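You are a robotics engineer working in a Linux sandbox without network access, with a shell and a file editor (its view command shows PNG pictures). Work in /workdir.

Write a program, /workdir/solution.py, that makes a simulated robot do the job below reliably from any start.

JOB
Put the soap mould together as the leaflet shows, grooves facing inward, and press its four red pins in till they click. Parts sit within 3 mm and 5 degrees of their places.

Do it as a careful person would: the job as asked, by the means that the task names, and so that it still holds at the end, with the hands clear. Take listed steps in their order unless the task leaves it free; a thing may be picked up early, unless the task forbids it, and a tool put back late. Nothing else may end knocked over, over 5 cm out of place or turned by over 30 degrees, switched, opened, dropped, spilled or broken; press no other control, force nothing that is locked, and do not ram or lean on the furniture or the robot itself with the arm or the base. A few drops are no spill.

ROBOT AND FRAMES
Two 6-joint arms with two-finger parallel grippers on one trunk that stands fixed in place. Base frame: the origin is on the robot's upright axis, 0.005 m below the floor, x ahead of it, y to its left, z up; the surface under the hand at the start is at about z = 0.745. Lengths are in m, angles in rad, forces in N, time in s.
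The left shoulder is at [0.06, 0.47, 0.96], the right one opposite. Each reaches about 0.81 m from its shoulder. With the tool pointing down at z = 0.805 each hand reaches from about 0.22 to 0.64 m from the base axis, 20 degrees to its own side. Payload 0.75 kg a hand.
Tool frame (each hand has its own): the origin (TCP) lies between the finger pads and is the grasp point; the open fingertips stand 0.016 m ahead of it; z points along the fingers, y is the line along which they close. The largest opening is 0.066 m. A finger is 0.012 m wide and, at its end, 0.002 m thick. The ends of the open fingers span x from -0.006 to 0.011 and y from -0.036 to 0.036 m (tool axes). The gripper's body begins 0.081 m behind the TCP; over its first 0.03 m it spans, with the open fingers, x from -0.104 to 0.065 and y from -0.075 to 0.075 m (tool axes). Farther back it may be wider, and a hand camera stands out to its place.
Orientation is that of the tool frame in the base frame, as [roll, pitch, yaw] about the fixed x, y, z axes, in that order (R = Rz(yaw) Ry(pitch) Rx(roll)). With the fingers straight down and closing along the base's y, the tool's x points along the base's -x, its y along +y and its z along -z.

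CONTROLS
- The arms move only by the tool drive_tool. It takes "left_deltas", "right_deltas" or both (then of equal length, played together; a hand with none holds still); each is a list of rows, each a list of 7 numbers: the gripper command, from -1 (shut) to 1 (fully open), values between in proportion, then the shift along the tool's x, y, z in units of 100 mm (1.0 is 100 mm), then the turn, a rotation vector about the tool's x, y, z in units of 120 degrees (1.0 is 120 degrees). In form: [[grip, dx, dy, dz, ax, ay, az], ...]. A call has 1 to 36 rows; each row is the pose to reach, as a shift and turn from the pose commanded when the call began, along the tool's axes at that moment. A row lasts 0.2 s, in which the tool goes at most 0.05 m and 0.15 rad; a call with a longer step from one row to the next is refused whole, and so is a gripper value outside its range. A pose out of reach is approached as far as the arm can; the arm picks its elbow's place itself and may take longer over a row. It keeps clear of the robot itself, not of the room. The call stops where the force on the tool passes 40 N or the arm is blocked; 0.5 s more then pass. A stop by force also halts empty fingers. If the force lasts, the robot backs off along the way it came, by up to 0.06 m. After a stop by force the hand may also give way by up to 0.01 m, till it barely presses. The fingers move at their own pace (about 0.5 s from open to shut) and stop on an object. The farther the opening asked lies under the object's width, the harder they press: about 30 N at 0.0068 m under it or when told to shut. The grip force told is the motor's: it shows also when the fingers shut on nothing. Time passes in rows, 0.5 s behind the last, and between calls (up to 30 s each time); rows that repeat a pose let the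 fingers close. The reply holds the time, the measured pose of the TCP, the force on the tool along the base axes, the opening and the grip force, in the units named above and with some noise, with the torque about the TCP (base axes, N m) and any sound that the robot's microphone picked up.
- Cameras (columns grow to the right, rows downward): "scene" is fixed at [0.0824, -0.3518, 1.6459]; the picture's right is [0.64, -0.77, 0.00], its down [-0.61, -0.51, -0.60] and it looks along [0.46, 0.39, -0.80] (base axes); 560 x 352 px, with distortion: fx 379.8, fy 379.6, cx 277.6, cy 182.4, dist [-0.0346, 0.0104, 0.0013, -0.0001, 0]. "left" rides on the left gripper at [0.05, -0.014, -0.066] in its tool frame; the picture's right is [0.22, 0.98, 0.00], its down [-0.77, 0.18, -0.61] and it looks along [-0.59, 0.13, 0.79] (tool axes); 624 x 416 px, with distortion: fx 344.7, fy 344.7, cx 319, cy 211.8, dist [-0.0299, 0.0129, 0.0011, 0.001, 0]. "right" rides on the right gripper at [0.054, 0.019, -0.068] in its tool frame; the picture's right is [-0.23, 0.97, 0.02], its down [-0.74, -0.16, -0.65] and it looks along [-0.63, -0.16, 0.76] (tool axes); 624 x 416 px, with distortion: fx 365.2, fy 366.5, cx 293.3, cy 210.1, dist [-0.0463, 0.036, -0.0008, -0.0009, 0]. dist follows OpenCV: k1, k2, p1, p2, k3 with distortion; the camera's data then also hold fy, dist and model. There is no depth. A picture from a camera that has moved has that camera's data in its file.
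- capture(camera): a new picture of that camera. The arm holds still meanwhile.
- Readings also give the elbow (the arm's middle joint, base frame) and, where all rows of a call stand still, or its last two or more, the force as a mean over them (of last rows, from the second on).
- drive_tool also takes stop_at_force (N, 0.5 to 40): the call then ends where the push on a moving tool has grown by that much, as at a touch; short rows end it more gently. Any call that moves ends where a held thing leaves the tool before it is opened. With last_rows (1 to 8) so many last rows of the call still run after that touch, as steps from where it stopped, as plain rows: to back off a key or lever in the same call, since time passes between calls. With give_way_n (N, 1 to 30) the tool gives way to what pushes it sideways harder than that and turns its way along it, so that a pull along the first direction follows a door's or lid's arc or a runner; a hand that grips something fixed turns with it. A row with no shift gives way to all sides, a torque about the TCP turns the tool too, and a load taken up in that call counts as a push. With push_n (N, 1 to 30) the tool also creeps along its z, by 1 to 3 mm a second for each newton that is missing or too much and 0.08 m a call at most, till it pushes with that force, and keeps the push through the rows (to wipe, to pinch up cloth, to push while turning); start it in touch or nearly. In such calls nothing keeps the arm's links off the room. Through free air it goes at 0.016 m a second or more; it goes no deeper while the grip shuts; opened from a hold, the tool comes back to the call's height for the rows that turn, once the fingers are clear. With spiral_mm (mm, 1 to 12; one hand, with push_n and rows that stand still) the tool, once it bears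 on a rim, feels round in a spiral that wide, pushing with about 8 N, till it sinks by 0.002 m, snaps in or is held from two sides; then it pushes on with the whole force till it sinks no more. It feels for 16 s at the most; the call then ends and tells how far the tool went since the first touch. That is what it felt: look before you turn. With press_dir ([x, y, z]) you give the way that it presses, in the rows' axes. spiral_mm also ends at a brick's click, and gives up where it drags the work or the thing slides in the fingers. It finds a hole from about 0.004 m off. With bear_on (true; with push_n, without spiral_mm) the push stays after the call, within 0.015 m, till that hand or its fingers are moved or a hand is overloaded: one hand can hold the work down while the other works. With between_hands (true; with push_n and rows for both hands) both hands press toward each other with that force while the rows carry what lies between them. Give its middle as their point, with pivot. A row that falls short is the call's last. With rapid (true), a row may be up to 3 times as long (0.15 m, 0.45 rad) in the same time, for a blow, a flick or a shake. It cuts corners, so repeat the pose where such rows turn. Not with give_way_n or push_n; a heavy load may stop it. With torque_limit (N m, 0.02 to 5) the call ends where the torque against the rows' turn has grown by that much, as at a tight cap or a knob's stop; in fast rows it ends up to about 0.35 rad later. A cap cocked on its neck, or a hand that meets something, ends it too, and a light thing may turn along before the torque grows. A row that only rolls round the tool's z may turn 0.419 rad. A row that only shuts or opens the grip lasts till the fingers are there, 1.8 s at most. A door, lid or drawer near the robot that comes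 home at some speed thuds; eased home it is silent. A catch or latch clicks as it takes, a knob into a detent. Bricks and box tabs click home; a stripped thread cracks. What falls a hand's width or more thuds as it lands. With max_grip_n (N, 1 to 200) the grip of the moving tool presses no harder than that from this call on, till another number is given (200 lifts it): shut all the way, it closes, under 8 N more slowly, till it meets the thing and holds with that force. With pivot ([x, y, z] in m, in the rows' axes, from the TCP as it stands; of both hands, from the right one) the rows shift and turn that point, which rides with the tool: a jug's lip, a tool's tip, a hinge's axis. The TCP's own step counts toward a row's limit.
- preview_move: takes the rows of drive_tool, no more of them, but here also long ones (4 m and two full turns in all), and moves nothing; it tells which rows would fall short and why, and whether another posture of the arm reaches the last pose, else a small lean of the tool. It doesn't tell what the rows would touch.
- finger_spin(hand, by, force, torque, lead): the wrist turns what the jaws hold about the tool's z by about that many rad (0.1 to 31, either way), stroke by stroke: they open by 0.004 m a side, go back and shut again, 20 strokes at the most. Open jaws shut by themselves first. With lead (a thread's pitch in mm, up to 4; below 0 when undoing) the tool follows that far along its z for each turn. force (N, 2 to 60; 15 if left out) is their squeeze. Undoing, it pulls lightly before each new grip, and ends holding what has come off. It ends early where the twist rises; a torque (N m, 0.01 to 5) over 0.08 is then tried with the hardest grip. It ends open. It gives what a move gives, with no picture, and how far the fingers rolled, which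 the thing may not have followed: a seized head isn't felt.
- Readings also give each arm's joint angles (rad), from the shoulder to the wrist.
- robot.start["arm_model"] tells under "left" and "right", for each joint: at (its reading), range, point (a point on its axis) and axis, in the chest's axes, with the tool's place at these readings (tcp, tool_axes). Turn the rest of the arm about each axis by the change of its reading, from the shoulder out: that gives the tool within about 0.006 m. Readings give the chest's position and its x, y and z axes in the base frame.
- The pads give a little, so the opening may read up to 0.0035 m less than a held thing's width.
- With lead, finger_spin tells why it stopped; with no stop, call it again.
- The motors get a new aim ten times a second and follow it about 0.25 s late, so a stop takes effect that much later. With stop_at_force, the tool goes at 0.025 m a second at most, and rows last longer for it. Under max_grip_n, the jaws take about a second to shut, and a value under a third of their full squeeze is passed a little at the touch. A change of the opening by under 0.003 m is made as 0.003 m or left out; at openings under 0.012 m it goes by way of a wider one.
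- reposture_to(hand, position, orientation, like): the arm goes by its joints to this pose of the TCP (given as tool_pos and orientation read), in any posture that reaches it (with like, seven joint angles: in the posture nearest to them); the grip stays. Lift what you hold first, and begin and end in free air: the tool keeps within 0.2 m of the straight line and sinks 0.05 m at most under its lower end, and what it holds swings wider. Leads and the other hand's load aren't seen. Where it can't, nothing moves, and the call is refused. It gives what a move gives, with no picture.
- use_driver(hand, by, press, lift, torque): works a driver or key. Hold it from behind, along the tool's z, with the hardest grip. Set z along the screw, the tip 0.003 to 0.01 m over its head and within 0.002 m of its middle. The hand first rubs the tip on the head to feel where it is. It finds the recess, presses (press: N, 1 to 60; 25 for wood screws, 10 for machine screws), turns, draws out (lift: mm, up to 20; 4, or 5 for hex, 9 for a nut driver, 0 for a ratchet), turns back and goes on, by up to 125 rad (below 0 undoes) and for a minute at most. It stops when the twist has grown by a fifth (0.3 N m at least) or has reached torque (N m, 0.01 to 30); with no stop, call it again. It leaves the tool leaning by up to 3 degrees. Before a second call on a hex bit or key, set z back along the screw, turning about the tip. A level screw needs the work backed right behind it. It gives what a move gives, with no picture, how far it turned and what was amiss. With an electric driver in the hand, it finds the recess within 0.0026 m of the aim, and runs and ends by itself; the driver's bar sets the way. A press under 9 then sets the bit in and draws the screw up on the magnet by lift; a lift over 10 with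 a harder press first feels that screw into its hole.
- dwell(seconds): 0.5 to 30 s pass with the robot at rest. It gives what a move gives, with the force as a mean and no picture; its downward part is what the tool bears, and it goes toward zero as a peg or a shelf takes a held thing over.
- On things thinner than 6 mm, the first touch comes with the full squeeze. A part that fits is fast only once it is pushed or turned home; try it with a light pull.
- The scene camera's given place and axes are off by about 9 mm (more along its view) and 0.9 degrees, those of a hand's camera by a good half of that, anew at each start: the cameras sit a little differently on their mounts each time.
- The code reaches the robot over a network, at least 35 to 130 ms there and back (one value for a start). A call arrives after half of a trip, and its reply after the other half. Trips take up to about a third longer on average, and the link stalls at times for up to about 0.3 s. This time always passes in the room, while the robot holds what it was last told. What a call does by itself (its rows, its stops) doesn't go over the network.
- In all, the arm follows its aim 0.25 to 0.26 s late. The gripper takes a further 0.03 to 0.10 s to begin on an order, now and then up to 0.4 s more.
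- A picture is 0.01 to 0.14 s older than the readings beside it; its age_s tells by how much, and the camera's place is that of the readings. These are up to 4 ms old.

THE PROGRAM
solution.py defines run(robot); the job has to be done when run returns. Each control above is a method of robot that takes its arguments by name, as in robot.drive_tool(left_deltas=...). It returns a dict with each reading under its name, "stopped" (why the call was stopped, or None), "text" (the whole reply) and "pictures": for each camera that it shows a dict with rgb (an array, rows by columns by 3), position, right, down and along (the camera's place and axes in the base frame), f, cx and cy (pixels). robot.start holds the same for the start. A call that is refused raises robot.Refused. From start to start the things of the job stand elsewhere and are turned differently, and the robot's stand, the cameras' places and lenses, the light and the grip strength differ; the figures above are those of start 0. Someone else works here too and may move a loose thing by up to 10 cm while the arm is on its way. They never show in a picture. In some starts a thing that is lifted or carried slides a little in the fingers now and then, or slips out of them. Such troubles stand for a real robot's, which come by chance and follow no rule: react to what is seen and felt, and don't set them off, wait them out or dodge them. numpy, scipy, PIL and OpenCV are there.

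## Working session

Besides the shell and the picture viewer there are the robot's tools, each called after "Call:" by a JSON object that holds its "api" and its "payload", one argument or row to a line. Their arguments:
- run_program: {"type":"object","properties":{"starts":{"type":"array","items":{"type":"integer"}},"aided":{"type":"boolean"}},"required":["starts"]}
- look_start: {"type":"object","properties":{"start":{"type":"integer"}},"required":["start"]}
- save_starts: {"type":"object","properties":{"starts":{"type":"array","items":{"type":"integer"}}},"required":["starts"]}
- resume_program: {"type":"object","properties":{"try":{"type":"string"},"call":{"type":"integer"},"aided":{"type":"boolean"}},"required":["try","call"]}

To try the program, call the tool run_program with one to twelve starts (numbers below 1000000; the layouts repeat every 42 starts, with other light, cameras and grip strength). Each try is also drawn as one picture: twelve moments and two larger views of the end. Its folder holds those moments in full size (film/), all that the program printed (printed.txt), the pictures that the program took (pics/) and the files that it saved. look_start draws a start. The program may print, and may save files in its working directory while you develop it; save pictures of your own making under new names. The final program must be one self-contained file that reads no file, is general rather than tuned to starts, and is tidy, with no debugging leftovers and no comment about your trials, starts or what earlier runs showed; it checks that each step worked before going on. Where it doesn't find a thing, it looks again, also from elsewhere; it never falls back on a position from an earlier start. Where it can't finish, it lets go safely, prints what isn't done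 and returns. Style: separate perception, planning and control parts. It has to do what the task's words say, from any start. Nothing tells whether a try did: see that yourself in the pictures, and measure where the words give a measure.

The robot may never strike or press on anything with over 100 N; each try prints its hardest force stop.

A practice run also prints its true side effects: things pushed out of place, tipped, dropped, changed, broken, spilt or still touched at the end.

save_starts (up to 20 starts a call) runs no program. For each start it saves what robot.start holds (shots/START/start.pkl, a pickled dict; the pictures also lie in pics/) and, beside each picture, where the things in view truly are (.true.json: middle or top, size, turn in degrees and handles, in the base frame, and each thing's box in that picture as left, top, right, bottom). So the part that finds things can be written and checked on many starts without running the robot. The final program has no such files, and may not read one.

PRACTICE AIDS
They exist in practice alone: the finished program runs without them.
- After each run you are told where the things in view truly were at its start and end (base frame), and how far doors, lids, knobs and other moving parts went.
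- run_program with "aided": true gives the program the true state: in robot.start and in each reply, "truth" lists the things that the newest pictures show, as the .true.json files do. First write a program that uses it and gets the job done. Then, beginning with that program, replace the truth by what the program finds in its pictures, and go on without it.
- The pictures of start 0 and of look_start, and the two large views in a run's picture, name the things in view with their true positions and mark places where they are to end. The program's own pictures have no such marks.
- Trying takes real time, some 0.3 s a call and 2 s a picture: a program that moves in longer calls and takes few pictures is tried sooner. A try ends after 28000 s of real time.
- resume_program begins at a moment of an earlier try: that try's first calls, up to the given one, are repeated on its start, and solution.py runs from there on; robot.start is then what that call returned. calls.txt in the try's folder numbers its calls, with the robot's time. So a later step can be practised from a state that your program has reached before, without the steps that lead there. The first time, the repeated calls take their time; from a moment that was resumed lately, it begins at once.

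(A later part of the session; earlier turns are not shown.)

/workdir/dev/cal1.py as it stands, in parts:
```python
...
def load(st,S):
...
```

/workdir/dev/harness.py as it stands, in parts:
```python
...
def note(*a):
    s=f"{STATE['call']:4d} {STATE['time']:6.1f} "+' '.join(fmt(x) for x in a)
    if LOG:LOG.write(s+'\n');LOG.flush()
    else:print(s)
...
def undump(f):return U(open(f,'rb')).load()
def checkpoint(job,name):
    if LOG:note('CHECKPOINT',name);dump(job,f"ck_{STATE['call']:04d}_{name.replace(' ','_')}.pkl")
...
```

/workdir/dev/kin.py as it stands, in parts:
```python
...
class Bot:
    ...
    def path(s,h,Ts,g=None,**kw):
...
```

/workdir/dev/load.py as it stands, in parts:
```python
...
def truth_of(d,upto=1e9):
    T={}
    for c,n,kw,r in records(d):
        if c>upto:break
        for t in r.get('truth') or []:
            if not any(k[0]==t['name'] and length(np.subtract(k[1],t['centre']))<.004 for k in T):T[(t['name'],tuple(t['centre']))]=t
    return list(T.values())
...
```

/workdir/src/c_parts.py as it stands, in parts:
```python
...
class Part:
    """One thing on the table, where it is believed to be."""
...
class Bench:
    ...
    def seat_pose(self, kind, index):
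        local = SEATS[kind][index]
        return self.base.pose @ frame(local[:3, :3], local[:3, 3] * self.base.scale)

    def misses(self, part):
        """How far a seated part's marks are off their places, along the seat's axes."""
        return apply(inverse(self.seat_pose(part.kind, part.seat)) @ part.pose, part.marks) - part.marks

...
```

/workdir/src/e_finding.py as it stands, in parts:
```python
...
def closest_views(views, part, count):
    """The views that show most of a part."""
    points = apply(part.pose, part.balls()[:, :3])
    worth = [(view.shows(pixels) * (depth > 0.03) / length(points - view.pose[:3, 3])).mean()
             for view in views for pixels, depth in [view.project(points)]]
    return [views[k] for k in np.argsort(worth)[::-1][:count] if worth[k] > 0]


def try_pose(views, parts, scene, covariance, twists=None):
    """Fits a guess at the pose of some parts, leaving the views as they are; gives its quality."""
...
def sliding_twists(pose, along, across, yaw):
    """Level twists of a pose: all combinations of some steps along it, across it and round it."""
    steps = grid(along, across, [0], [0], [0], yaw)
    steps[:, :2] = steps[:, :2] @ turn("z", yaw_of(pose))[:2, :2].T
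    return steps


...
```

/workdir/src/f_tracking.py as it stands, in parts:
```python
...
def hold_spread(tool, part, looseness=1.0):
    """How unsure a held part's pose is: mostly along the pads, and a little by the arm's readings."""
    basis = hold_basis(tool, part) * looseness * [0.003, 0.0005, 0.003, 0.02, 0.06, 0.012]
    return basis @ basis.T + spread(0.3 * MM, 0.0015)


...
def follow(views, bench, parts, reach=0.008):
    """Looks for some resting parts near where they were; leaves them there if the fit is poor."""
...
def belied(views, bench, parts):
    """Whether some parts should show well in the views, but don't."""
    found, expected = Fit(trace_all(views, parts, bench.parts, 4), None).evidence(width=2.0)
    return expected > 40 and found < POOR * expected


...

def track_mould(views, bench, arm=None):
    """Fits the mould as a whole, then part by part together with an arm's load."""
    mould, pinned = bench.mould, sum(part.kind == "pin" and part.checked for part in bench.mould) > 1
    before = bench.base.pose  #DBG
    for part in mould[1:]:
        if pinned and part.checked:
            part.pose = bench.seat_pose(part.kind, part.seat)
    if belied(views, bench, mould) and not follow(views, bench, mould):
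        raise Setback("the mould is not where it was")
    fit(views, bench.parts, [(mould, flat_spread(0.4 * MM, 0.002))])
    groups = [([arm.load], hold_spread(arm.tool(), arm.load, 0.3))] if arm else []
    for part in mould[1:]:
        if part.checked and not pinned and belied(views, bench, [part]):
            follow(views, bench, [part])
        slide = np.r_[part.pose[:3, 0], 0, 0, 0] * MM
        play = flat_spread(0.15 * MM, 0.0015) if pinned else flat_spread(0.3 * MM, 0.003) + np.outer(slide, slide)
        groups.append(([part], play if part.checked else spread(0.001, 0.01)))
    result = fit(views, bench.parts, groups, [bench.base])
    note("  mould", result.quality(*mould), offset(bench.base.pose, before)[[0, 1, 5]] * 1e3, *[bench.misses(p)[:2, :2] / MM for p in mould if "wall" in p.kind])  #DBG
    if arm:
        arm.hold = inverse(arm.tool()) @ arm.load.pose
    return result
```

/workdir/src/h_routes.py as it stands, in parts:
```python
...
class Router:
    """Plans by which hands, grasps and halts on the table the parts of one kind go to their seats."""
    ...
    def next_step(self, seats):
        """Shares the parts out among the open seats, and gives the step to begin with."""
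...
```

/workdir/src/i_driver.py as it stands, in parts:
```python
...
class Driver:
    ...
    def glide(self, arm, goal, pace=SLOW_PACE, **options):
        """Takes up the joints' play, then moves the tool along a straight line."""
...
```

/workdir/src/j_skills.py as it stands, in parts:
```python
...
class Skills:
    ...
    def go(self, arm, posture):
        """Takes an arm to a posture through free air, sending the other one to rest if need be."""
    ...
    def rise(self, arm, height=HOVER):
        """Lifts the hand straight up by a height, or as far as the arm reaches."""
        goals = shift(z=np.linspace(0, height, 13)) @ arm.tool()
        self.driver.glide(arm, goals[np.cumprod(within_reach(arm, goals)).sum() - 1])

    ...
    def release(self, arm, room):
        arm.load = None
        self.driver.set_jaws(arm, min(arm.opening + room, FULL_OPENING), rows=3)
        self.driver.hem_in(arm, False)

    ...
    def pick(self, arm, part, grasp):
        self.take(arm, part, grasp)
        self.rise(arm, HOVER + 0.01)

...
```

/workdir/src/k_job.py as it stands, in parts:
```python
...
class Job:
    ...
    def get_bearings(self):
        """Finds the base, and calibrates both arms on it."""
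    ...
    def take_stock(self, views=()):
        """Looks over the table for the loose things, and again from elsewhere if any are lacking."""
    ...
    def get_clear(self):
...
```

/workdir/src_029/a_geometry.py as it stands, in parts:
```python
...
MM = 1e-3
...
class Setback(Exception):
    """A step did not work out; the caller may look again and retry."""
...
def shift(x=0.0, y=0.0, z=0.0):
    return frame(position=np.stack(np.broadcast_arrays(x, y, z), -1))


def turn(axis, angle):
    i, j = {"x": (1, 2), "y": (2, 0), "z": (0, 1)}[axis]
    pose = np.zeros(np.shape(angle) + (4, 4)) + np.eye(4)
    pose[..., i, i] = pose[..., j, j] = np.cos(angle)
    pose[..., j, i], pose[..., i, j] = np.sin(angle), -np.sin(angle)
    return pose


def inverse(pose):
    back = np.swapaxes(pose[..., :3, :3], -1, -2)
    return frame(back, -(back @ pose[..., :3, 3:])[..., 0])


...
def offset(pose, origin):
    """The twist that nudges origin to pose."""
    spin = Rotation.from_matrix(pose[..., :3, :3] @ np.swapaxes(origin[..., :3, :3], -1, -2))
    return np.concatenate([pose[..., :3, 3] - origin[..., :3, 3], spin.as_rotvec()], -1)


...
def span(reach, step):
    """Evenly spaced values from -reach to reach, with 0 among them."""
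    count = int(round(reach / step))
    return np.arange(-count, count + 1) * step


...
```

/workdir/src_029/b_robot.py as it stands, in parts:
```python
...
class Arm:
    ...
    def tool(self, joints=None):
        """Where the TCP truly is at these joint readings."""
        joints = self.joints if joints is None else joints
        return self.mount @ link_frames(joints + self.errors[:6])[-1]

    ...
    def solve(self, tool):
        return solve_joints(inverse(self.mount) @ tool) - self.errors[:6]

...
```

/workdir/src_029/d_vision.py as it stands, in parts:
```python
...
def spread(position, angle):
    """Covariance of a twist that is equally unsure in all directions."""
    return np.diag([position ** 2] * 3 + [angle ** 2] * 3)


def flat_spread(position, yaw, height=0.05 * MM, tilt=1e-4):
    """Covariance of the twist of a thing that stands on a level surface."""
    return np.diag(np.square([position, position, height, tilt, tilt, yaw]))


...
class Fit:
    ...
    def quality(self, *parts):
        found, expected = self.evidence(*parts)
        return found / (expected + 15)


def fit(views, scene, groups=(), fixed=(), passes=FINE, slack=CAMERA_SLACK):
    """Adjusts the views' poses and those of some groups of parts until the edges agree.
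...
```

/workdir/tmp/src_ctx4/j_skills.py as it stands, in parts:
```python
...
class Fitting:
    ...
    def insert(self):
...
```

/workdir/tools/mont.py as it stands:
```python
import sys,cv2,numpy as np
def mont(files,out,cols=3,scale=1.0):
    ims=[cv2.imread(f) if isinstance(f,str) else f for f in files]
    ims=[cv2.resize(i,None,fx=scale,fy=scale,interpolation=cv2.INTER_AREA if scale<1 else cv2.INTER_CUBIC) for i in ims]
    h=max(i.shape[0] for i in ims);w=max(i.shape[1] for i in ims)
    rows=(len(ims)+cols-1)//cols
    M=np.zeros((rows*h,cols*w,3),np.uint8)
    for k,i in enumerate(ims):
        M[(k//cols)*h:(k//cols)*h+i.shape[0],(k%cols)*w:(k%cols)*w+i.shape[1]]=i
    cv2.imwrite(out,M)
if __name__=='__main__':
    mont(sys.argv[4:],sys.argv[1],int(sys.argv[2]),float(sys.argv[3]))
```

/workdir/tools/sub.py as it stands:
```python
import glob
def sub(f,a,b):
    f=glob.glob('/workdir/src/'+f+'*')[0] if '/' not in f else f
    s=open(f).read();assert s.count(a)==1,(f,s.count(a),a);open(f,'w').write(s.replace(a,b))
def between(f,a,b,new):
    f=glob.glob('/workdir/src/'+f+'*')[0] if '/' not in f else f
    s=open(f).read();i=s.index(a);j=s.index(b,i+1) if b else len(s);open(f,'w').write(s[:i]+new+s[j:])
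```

```bash
cd /workdir && export OPENBLAS_NUM_THREADS=1 && cat > tmp/e.py <<'EOF'
exec(open('tools/sub.py').read())
between('f_','def track_mould(',None,'''def catch_up(views, bench, wall):
    """Follows an unpinned wall if it fits clearly better a little way off; gives how unsure its pose is."""
    before, slide = wall.pose, np.r_[wall.pose[:3, 0], 0, 0, 0] * MM
    play = flat_spread(0.3 * MM, 0.003) + np.outer(slide, slide)
    twists = sliding_twists(before, span(0.004, 0.001), span(0.003, 0.0005), span(0.024, 0.004))
    staying, wall.pose = try_pose(views, [wall], bench.parts, play), before
    if try_pose(views, [wall], bench.parts, play, twists) < staying + 0.07:
        wall.pose = before
    if belied(views, bench, [wall]):
        follow(views, bench, [wall])
    return play


def track_mould(views, bench, arm=None):
    """Fits the mould as a whole, then part by part together with an arm's load."""
    mould, pinned = bench.mould, sum(part.kind == "pin" and part.checked for part in bench.mould) > 1
    before = bench.base.pose  #DBG
    for part in mould[1:]:
        if pinned and part.checked:
            part.pose = bench.seat_pose(part.kind, part.seat)
    if belied(views, bench, mould) and not follow(views, bench, mould):
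        raise Setback("the mould is not where it was")
    fit(views, bench.parts, [(mould, flat_spread(0.4 * MM, 0.002))])
    groups = [([arm.load], hold_spread(arm.tool(), arm.load, 0.3))] if arm else []
    for part in mould[1:]:
        if not part.checked:
            groups.append(([part], spread(0.001, 0.01)))
        elif pinned or part.kind == "pin":
            groups.append(([part], flat_spread(0.15 * MM, 0.0015)))
        else:
            groups.append(([part], catch_up(views, bench, part)))
    result = fit(views, bench.parts, groups, [bench.base])  #DBG
    note("  mould", result.quality(*mould), offset(bench.base.pose, before)[[0, 1, 5]] * 1e3, *[bench.misses(p)[:2, :2] / MM for p in mould if "wall" in p.kind])  #DBG
    False and \\\\  #DBG
    fit(views, bench.parts, groups, [bench.base])
    if arm:
        arm.hold = inverse(arm.tool()) @ arm.load.pose
''')
EOF
sed -i '/False and/d; /result = fit(views, bench.parts, groups/d' tmp/e.py
python - <<'EOF'
s=open('/workdir/tmp/e.py').read()
a=[l for l in s.split('\n') if 'note("  mould"' in l][0]
s=s.replace(a+'\n','').replace('''    fit(views, bench.parts, groups, [bench.base])
''','''    fit(views, bench.parts, groups, [bench.base])
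'''+a.replace('result.quality(*mould), ','')+'\n')
open('/workdir/tmp/e.py','w').write(s)
EOF
python tmp/e.py; grep -n "track_mould" src/*; cat > tmp/s.py <<'EOF'
import sys;sys.path.insert(0,'dev')
from load import *
views,bench=undump('runs/030_start7/k_0168_stock.pkl')
for t in truth_of('runs/030_start7'):
    if t['name']=='long mould wall':print(t)
p=Part('long wall',shift(.36,.05,bench.table+.03),1)
mont([v.rgb[:,:,::-1] for v in closest_views(views,p,4)],'/workdir/tmp/a.png',2,1.0)
EOF
python tmp/s.py; ls runs/026_start14
```

```text
src/f_tracking.py:161:def track_mould(views, bench, arm=None):
src/j_skills.py:203:            track_mould(views, bench)
src/j_skills.py:305:        track_mould(views, self.bench, self.arm if found else None)
{'name': 'long mould wall', 'centre': [0.485, 0.362, 0.77], 'size': [0.277, 0.016, 0.043], 'yaw': -4.0, 'tilt': 0, 'foot_top_z': [0.748, 0.791]}
{'name': 'long mould wall', 'centre': [0.485, 0.308, 0.77], 'size': [0.277, 0.016, 0.043], 'yaw': 3.0, 'tilt': 0, 'foot_top_z': [0.748, 0.791]}
{'name': 'long mould wall', 'centre': [0.485, 0.361, 0.838], 'size': [0.277, 0.016, 0.043], 'yaw': -4.0, 'tilt': 0, 'foot_top_z': [0.816, 0.86]}
{'name': 'long mould wall', 'centre': [0.564, 0.061, 0.87], 'size': [0.277, 0.016, 0.043], 'yaw': 89.0, 'tilt': 8, 'foot_top_z': [0.847, 0.892]}
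{'name': 'long mould wall', 'centre': [0.56, 0.055, 0.828], 'size': [0.277, 0.016, 0.043], 'yaw': 89.0, 'tilt': 7, 'foot_top_z': [0.804, 0.851]}
{'name': 'long mould wall', 'centre': [0.559, 0.055, 0.814], 'size': [0.277, 0.016, 0.043], 'yaw': 89.0, 'tilt': 7, 'foot_top_z': [0.79, 0.838]}
{'name': 'long mould wall', 'centre': [0.562, 0.054, 0.806], 'size': [0.277, 0.016, 0.043], 'yaw': 89.0, 'tilt': 7, 'foot_top_z': [0.783, 0.829]}
{'name': 'long mould wall', 'centre': [0.561, 0.055, 0.8], 'size': [0.277, 0.016, 0.043], 'yaw': 89.0, 'tilt': 7, 'foot_top_z': [0.777, 0.823]}
{'name': 'long mould wall', 'centre': [0.56, 0.055, 0.795], 'size': [0.277, 0.016, 0.043], 'yaw': 89.0, 'tilt': 7, 'foot_top_z': [0.771, 0.818]}
{'name': 'long mould wall', 'centre': [0.561, 0.055, 0.791], 'size': [0.277, 0.016, 0.043], 'yaw': 89.0, 'tilt': 6, 'foot_top_z': [0.767, 0.815]}
{'name': 'long mould wall', 'centre': [0.483, 0.308, 0.836], 'size': [0.277, 0.016, 0.043], 'yaw': 3.0, 'tilt': 0, 'foot_top_z': [0.814, 0.859]}
{'name': 'long mould wall', 'centre': [0.398, 0.061, 0.865], 'size': [0.277, 0.016, 0.043], 'yaw': -90.0, 'tilt': 1, 'foot_top_z': [0.842, 0.887]}
{'name': 'long mould wall', 'centre': [0.365, 0.057, 0.78], 'size': [0.277, 0.016, 0.043], 'yaw': -90.0, 'tilt': 72, 'foot_top_z': [0.766, 0.794]}
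{'name': 'long mould wall', 'centre': [0.355, 0.059, 0.771], 'size': [0.277, 0.016, 0.043], 'yaw': -90.0, 'tilt': 106, 'foot_top_z': [0.757, 0.786]}
calls.txt
ck_0055_step0.pkl
ck_0081_step0.pkl
ck_0089_step0.pkl
ck_0093_over.pkl
ck_0135_step1.pkl
ck_0144_step1.pkl
ck_0149_over.pkl
ck_0171_step2.pkl
ck_0181_setback.pkl
ck_0235_step1.pkl
ck_0247_step1.pkl
ck_0251_over.pkl
ck_0290_step2.pkl
ck_0298_step2.pkl
ck_0302_over.pkl
ck_0362_step3.pkl
ck_0370_step3.pkl
ck_0375_over.pkl
ck_0643_step4.pkl
ck_0651_step4.pkl
ck_0655_over.pkl
ck_0680_step4.pkl
ck_0701_step5.pkl
ck_0709_step5.pkl
ck_0713_over.pkl
ck_0742_step5.pkl
ck_0761_step6.pkl
ck_0771_step6.pkl
ck_0775_over.pkl
ck_0805_step6.pkl
ck_0823_step7.pkl
ck_0833_step7.pkl
ck_0837_over.pkl
ck_0889_step7.pkl
ck_0913_step8.pkl
ck_0923_step8.pkl
ck_0935_step8.pkl
ck_0939_over.pkl
ck_0982_step9.pkl
ck_0991_step9.pkl
ck_1003_step9.pkl
ck_1007_over.pkl
ck_1130_step10.pkl
ck_1139_step10.pkl
ck_1152_step10.pkl
ck_1158_over.pkl
ck_1197_step11.pkl
ck_1206_step11.pkl
ck_1219_step11.pkl
ck_1224_over.pkl
ck_1262_step12.pkl
ck_1271_step12.pkl
ck_1284_step12.pkl
ck_1289_over.pkl
ck_1318_step13.pkl
ck_1328_step13.pkl
ck_1340_step13.pkl
ck_1344_over.pkl
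ck_1395_step14.pkl
ck_1403_step14.pkl
film
film.png
notes.txt
pics
printed.txt
rec.pkl
solution.py
```

View /workdir/tmp/a.png

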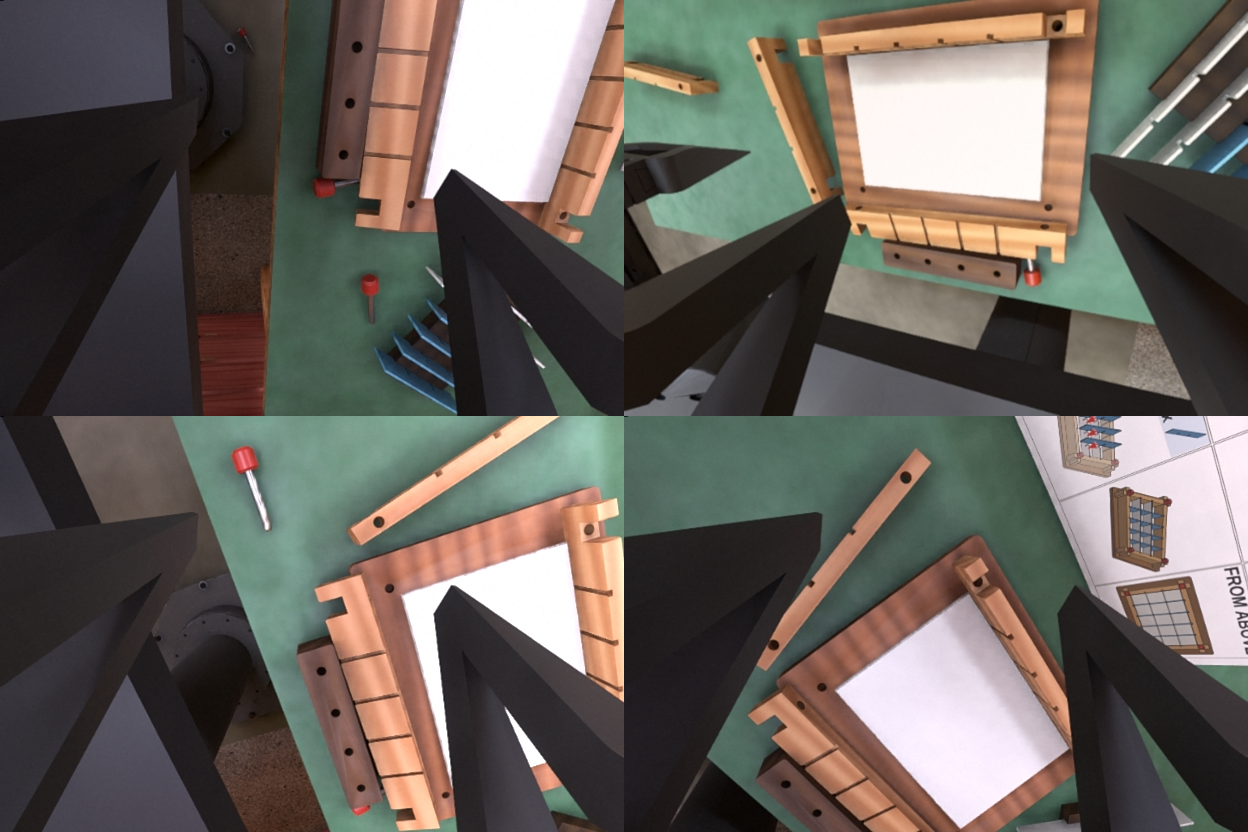

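```bash
cd /workdir && export OPENBLAS_NUM_THREADS=1 && cat > dev/act_drop.py <<'EOF'
def act(job):
    bench,skills,driver=job.bench,job.skills,job.driver
    job.get_bearings();job.take_stock()
    rng=np.random.default_rng(int(abs(bench.base.pose[0,3])*1e6))
    def drop(kind,where):
        try:
            step=Router(bench,kind).next_step([1]);arm=step.arm
            skills.pick(arm,step.part,step.target)
            if where=='seat':
                f=[arm.solve(shift(z=0.06)@bench.seat_pose(kind,1)@v@inverse(arm.hold)) for v in (np.eye(4),turn('z',np.pi))]
                skills.go(arm,max(f,key=joint_margin))
            else:
                p=arm.load.pose;driver.glide(arm,p@turn('z',rng.normal()*.04)@shift(y=rng.normal()*.004)@turn('x',rng.normal()*(.25 if 'wall' in kind else .05))@inverse(arm.hold))
            part=arm.load;skills.release(arm,0.05);bench.parts.remove(part);skills.rise(arm)
        except Setback as e:note('SETBACK',e);job.get_clear()
    def survey():
        job.take_stock();checkpoint(job,'dropped')
    drop('short divider','here');drop('long wall','seat');drop('short wall','here');survey()
    drop('long divider','here');drop('short wall','seat');survey()
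EOF
python tools/build.py action=dev/act_drop.py
```

```text
{'action': '/workdir/dev/act_drop.py'}
2981 lines
```

Call:
{"api": "run_program", "payload": {
  "starts": [42,43,46,50,51,53],
  "aided": true
}}

```text
start 42: the program ran to its end; ended at 532 s after 265 calls; force stops 0; side effects: none; picture: runs/032_start42/film.png
truly, at the start (base frame, m): long mould wall middle [0.535, 0.209, 0.766], turned 4.0 degrees; short mould wall middle [0.575, 0.333, 0.766], turned -30.0 degrees; long mould wall middle [0.544, 0.25, 0.766], turned 1.0 degrees; short mould wall middle [0.667, 0.45, 0.766], turned -165.0 degrees; long divider middle [0.552, -0.195, 0.772], turned 165.0 degrees; long divider middle [0.544, -0.223, 0.772], turned 165.0 degrees; short divider middle [0.536, -0.251, 0.772], turned 165.0 degrees; short divider middle [0.529, -0.278, 0.772], turned 165.0 degrees; short divider middle [0.521, -0.306, 0.772], turned 165.0 degrees; short divider middle [0.514, -0.334, 0.772], turned 165.0 degrees; locking pin middle [0.361, 0.232, 0.752], turned -144.0 degrees; locking pin middle [0.392, -0.185, 0.752], turned 157.0 degrees; locking pin middle [0.387, -0.024, 0.752], turned 135.0 degrees; locking pin middle [0.393, -0.276, 0.752], turned -155.0 degrees; pin block middle [0.356, 0.028, 0.761], turned -96.0 degrees; divider holder middle [0.533, -0.264, 0.755], turned -105.0 degrees
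truly, at the end (base frame, m): long mould wall middle [0.409, 0.018, 0.762], turned -92.0 degrees; short mould wall middle [0.541, 0.127, 0.783], turned 178.0 degrees; long mould wall middle [0.544, 0.25, 0.766], turned 1.0 degrees; short mould wall middle [0.679, 0.401, 0.753], turned -171.0 degrees; long divider middle [0.546, -0.193, 0.772], turned 165.0 degrees; long divider middle [0.544, -0.223, 0.772], turned 164.0 degrees; short divider middle [0.569, -0.274, 0.772], turned 165.0 degrees; short divider middle [0.528, -0.28, 0.772], turned 165.0 degrees; short divider middle [0.521, -0.306, 0.772], turned 165.0 degrees; short divider middle [0.514, -0.334, 0.772], turned 165.0 degrees; locking pin middle [0.361, 0.232, 0.752], turned -144.0 degrees; locking pin middle [0.392, -0.185, 0.752], turned 157.0 degrees; locking pin middle [0.378, -0.024, 0.752], turned 168.0 degrees; locking pin middle [0.393, -0.276, 0.752], turned -155.0 degrees; divider holder middle [0.533, -0.264, 0.755], turned -105.0 degrees

start 43: the program ran to its end; ended at 464 s after 235 calls; force stops 0; side effects: none; picture: runs/032_start43/film.png
truly, at the start (base frame, m): long mould wall middle [0.505, 0.208, 0.758], turned -15.0 degrees; short mould wall middle [0.614, 0.272, 0.758], turned -8.0 degrees; long mould wall middle [0.537, 0.251, 0.758], turned -9.0 degrees; short mould wall middle [0.688, 0.397, 0.758], turned 97.0 degrees; long divider middle [0.504, -0.226, 0.764], turned -157.0 degrees; long divider middle [0.515, -0.252, 0.764], turned -157.0 degrees; short divider middle [0.526, -0.278, 0.764], turned -157.0 degrees; short divider middle [0.537, -0.304, 0.764], turned -157.0 degrees; short divider middle [0.549, -0.33, 0.764], turned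 -157.0 degrees; short divider middle [0.56, -0.356, 0.764], turned -157.0 degrees; locking pin middle [0.534, 0.355, 0.745], turned -13.0 degrees; locking pin middle [0.359, -0.139, 0.745], turned -168.0 degrees; locking pin middle [0.365, 0.128, 0.745], turned -149.0 degrees; locking pin middle [0.383, -0.221, 0.745], turned 139.0 degrees; pin block middle [0.368, 0.006, 0.753], turned -106.0 degrees; mould base middle [0.553, -0.006, 0.748], turned -88.0 degrees
truly, at the end (base frame, m): long mould wall middle [0.505, 0.208, 0.758], turned -15.0 degrees; short mould wall middle [0.619, 0.297, 0.745], turned -19.0 degrees; long mould wall middle [0.512, 0.131, 0.762], turned 0.0 degrees; short mould wall middle [0.688, 0.397, 0.758], turned 97.0 degrees; long divider middle [0.509, -0.239, 0.764], turned -157.0 degrees; long divider middle [0.516, -0.254, 0.764], turned -156.0 degrees; short divider middle [0.525, -0.276, 0.764], turned -157.0 degrees; short divider middle [0.554, -0.29, 0.758], turned -154.0 degrees; short divider middle [0.548, -0.33, 0.764], turned -157.0 degrees; short divider middle [0.56, -0.356, 0.764], turned -157.0 degrees; locking pin middle [0.534, 0.358, 0.745], turned 57.0 degrees; locking pin middle [0.359, -0.139, 0.745], turned -168.0 degrees; locking pin middle [0.365, 0.128, 0.745], turned -149.0 degrees; locking pin middle [0.383, -0.221, 0.745], turned 139.0 degrees; divider holder middle [0.532, -0.291, 0.747], turned -67.0 degrees

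start 46: the program ran to its end; ended at 474 s after 235 calls; force stops 0; side effects: none; picture: runs/032_start46/film.png
truly, at the start (base frame, m): long mould wall middle [0.487, 0.187, 0.764], turned -14.0 degrees; short mould wall middle [0.556, 0.275, 0.764], turned -16.0 degrees; long mould wall middle [0.536, 0.244, 0.764], turned 165.0 degrees; short mould wall middle [0.526, 0.411, 0.764], turned 106.0 degrees; long divider middle [0.522, -0.264, 0.77], turned 2.0 degrees; long divider middle [0.523, -0.292, 0.77], turned -178.0 degrees; short divider middle [0.524, -0.32, 0.77], turned -178.0 degrees; short divider middle [0.525, -0.348, 0.77], turned -178.0 degrees; short divider middle [0.526, -0.376, 0.77], turned -178.0 degrees; short divider middle [0.527, -0.404, 0.77], turned -178.0 degrees; locking pin middle [0.377, 0.099, 0.751], turned -159.0 degrees; locking pin middle [0.319, -0.061, 0.751], turned 4.0 degrees; locking pin middle [0.301, -0.146, 0.751], turned -149.0 degrees; locking pin middle [0.348, -0.224, 0.751], turned -66.0 degrees; pin block middle [0.329, 0.031, 0.759], turned -94.0 degrees; mould base middle [0.5, -0.017, 0.754], turned -99.0 degrees
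truly, at the end (base frame, m): long mould wall middle [0.372, 0.005, 0.764], turned -98.0 degrees; short mould wall middle [0.522, 0.095, 0.781], turned 172.0 degrees; long mould wall middle [0.536, 0.244, 0.764], turned 165.0 degrees; short mould wall middle [0.474, 0.401, 0.751], turned 110.0 degrees; long divider middle [0.522, -0.266, 0.781], turned -3.0 degrees; long divider middle [0.523, -0.292, 0.77], turned -178.0 degrees; short divider middle [0.524, -0.32, 0.77], turned -178.0 degrees; short divider middle [0.525, -0.348, 0.77], turned -178.0 degrees; short divider middle [0.526, -0.374, 0.77], turned -178.0 degrees; short divider middle [0.474, -0.393, 0.769], turned -176.0 degrees; locking pin middle [0.36, 0.1, 0.751], turned -178.0 degrees; locking pin middle [0.301, -0.146, 0.751], turned -149.0 degrees; locking pin middle [0.348, -0.224, 0.751], turned -66.0 degrees; divider holder middle [0.525, -0.334, 0.753], turned -88.0 degrees

start 50: the program ran to its end; ended at 507 s after 259 calls; force stops 0; side effects: none; picture: runs/032_start50/film.png
truly, at the start (base frame, m): long mould wall middle [0.451, 0.496, 0.757], turned 178.0 degrees; short mould wall middle [0.45, 0.304, 0.757], turned 14.0 degrees; long mould wall middle [0.4, 0.351, 0.757], turned 13.0 degrees; short mould wall middle [0.514, 0.438, 0.757], turned 12.0 degrees; long divider middle [0.565, -0.197, 0.763], turned 147.0 degrees; long divider middle [0.55, -0.221, 0.763], turned 147.0 degrees; short divider middle [0.535, -0.244, 0.763], turned 147.0 degrees; short divider middle [0.52, -0.268, 0.763], turned 147.0 degrees; short divider middle [0.505, -0.291, 0.763], turned 147.0 degrees; short divider middle [0.489, -0.315, 0.763], turned 147.0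 degrees; locking pin middle [0.427, -0.09, 0.744], turned -118.0 degrees; locking pin middle [0.351, -0.245, 0.744], turned 68.0 degrees; locking pin middle [0.364, -0.185, 0.744], turned -67.0 degrees; pin block middle [0.29, 0.064, 0.753], turned -87.0 degrees; mould base middle [0.461, 0.075, 0.748], turned -89.0 degrees; divider holder middle [0.527, -0.256, 0.746], turned -123.0 degrees
truly, at the end (base frame, m): long mould wall middle [0.36, 0.078, 0.761], turned -90.0 degrees; short mould wall middle [0.443, 0.333, 0.744], turned 15.0 degrees; long mould wall middle [0.399, 0.356, 0.757], turned 14.0 degrees; short mould wall middle [0.462, 0.19, 0.782], turned 1.0 degrees; long divider middle [0.566, -0.197, 0.763], turned 146.0 degrees; long divider middle [0.547, -0.215, 0.764], turned 146.0 degrees; short divider middle [0.533, -0.246, 0.757], turned 149.0 degrees; short divider middle [0.52, -0.267, 0.763], turned 146.0 degrees; short divider middle [0.505, -0.29, 0.763], turned 146.0 degrees; short divider middle [0.49, -0.314, 0.763], turned 146.0 degrees; locking pin middle [0.427, -0.09, 0.744], turned -118.0 degrees; locking pin middle [0.351, -0.245, 0.744], turned 68.0 degrees; locking pin middle [0.364, -0.185, 0.744], turned -67.0 degrees; locking pin middle [0.284, 0.213, 0.744], turned 170.0 degrees; divider holder middle [0.528, -0.255, 0.746], turned -124.0 degrees; pin block middle [0.29, 0.064, 0.753], turned -87.0 degrees

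start 51: the program ran to its end; ended at 485 s after 238 calls; force stops 0; side effects: none; picture: runs/032_start51/film.png
truly, at the start (base frame, m): long mould wall middle [0.493, 0.2, 0.769], turned -2.0 degrees; short mould wall middle [0.421, 0.311, 0.769], turned 2.0 degrees; long mould wall middle [0.489, 0.236, 0.769], turned -3.0 degrees; short mould wall middle [0.608, 0.439, 0.769], turned -113.0 degrees; long divider middle [0.516, -0.257, 0.775], turned -164.0 degrees; long divider middle [0.524, -0.284, 0.775], turned -164.0 degrees; short divider middle [0.531, -0.311, 0.775], turned 15.0 degrees; short divider middle [0.539, -0.338, 0.775], turned -164.0 degrees; short divider middle [0.546, -0.365, 0.775], turned -164.0 degrees; short divider middle [0.554, -0.392, 0.775], turned 16.0 degrees; locking pin middle [0.313, 0.02, 0.756], turned 136.0 degrees; locking pin middle [0.321, 0.179, 0.756], turned 105.0 degrees; locking pin middle [0.369, 0.084, 0.756], turned 165.0 degrees; locking pin middle [0.333, -0.133, 0.756], turned -76.0 degrees; pin block middle [0.347, -0.02, 0.765], turned -88.0 degrees; mould base middle [0.534, -0.02, 0.76], turned -100.0 degrees
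truly, at the end (base frame, m): long mould wall middle [0.401, 0.0, 0.756], turned -98.0 degrees; short mould wall middle [0.555, 0.093, 0.786], turned 171.0 degrees; long mould wall middle [0.489, 0.236, 0.769], turned -3.0 degrees; short mould wall middle [0.608, 0.439, 0.769], turned -113.0 degrees; long divider middle [0.511, -0.249, 0.786], turned -166.0 degrees; long divider middle [0.524, -0.284, 0.775], turned -164.0 degrees; short divider middle [0.528, -0.319, 0.769], turned 15.0 degrees; short divider middle [0.539, -0.34, 0.775], turned -164.0 degrees; short divider middle [0.546, -0.365, 0.775], turned -164.0 degrees; short divider middle [0.554, -0.392, 0.775], turned 16.0 degrees; locking pin middle [0.31, 0.02, 0.756], turned 151.0 degrees; locking pin middle [0.321, 0.179, 0.756], turned 105.0 degrees; locking pin middle [0.375, 0.088, 0.756], turned 6.0 degrees; locking pin middle [0.333, -0.133, 0.756], turned -76.0 degrees; divider holder middle [0.535, -0.325, 0.758], turned -74.0 degrees

start 53: the program ran to its end; ended at 485 s after 241 calls; force stops 0; side effects: none; picture: runs/032_start53/film.png
truly, at the start (base frame, m): long mould wall middle [0.479, 0.363, 0.761], turned 1.0 degrees; short mould wall middle [0.43, 0.2, 0.761], turned -171.0 degrees; long mould wall middle [0.566, 0.457, 0.761], turned -176.0 degrees; short mould wall middle [0.486, 0.275, 0.761], turned 5.0 degrees; long divider middle [0.509, -0.2, 0.767], turned -167.0 degrees; long divider middle [0.515, -0.228, 0.767], turned -167.0 degrees; short divider middle [0.522, -0.256, 0.767], turned -167.0 degrees; short divider middle [0.528, -0.284, 0.767], turned -167.0 degrees; short divider middle [0.534, -0.311, 0.767], turned 13.0 degrees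; short divider middle [0.54, -0.339, 0.767], turned -167.0 degrees; locking pin middle [0.367, 0.109, 0.747], turned -133.0 degrees; locking pin middle [0.334, -0.133, 0.747], turned 154.0 degrees; locking pin middle [0.312, -0.222, 0.747], turned 153.0 degrees; locking pin middle [0.37, -0.278, 0.747], turned 105.0 degrees; pin block middle [0.321, 0.012, 0.756], turned -89.0 degrees; divider holder middle [0.525, -0.27, 0.75], turned -77.0 degrees
truly, at the end (base frame, m): long mould wall middle [0.479, 0.363, 0.761], turned 1.0 degrees; short mould wall middle [0.451, 0.001, 0.767], turned -75.0 degrees; long mould wall middle [0.372, 0.031, 0.752], turned -97.0 degrees; short mould wall middle [0.484, 0.293, 0.748], turned 0.0 degrees; long divider middle [0.499, -0.165, 0.742], turned -169.0 degrees; long divider middle [0.515, -0.228, 0.767], turned -167.0 degrees; short divider middle [0.522, -0.256, 0.767], turned -167.0 degrees; short divider middle [0.528, -0.283, 0.767], turned -167.0 degrees; short divider middle [0.534, -0.311, 0.767], turned 13.0 degrees; short divider middle [0.601, -0.359, 0.742], turned -145.0 degrees; locking pin middle [0.312, -0.222, 0.747], turned 153.0 degrees; locking pin middle [0.37, -0.278, 0.747], turned 105.0 degrees; divider holder middle [0.525, -0.269, 0.75], turned -77.0 degrees
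```

```bash
cd /workdir && ls && wc -l src/*.py && df -h . | tail -1 && ls runs | tail -30
```

```text
dev
pics
runs
shots
solution.py
src
src_029
start0
tmp
tools
   113 src/a_geometry.py
   128 src/b_robot.py
   352 src/c_parts.py
   296 src/d_vision.py
   336 src/e_finding.py
   182 src/f_tracking.py
   176 src/g_planning.py
   519 src/h_routes.py
   230 src/i_driver.py
   433 src/j_skills.py
   189 src/k_job.py
  2954 total
/dev/vda        252G   27G   55G  33% /
028_start4
028_start9
029_start10
029_start12
029_start16
029_start18
029_start19
029_start2
029_start3
029_start5
029_start57
029_start6
029_start7
029_start8
030_start10
030_start18
030_start2
030_start3
030_start5
030_start7
031_start44
031_start45
031_start52
031_start60
032_start42
032_start43
032_start46
032_start50
032_start51
032_start53
```

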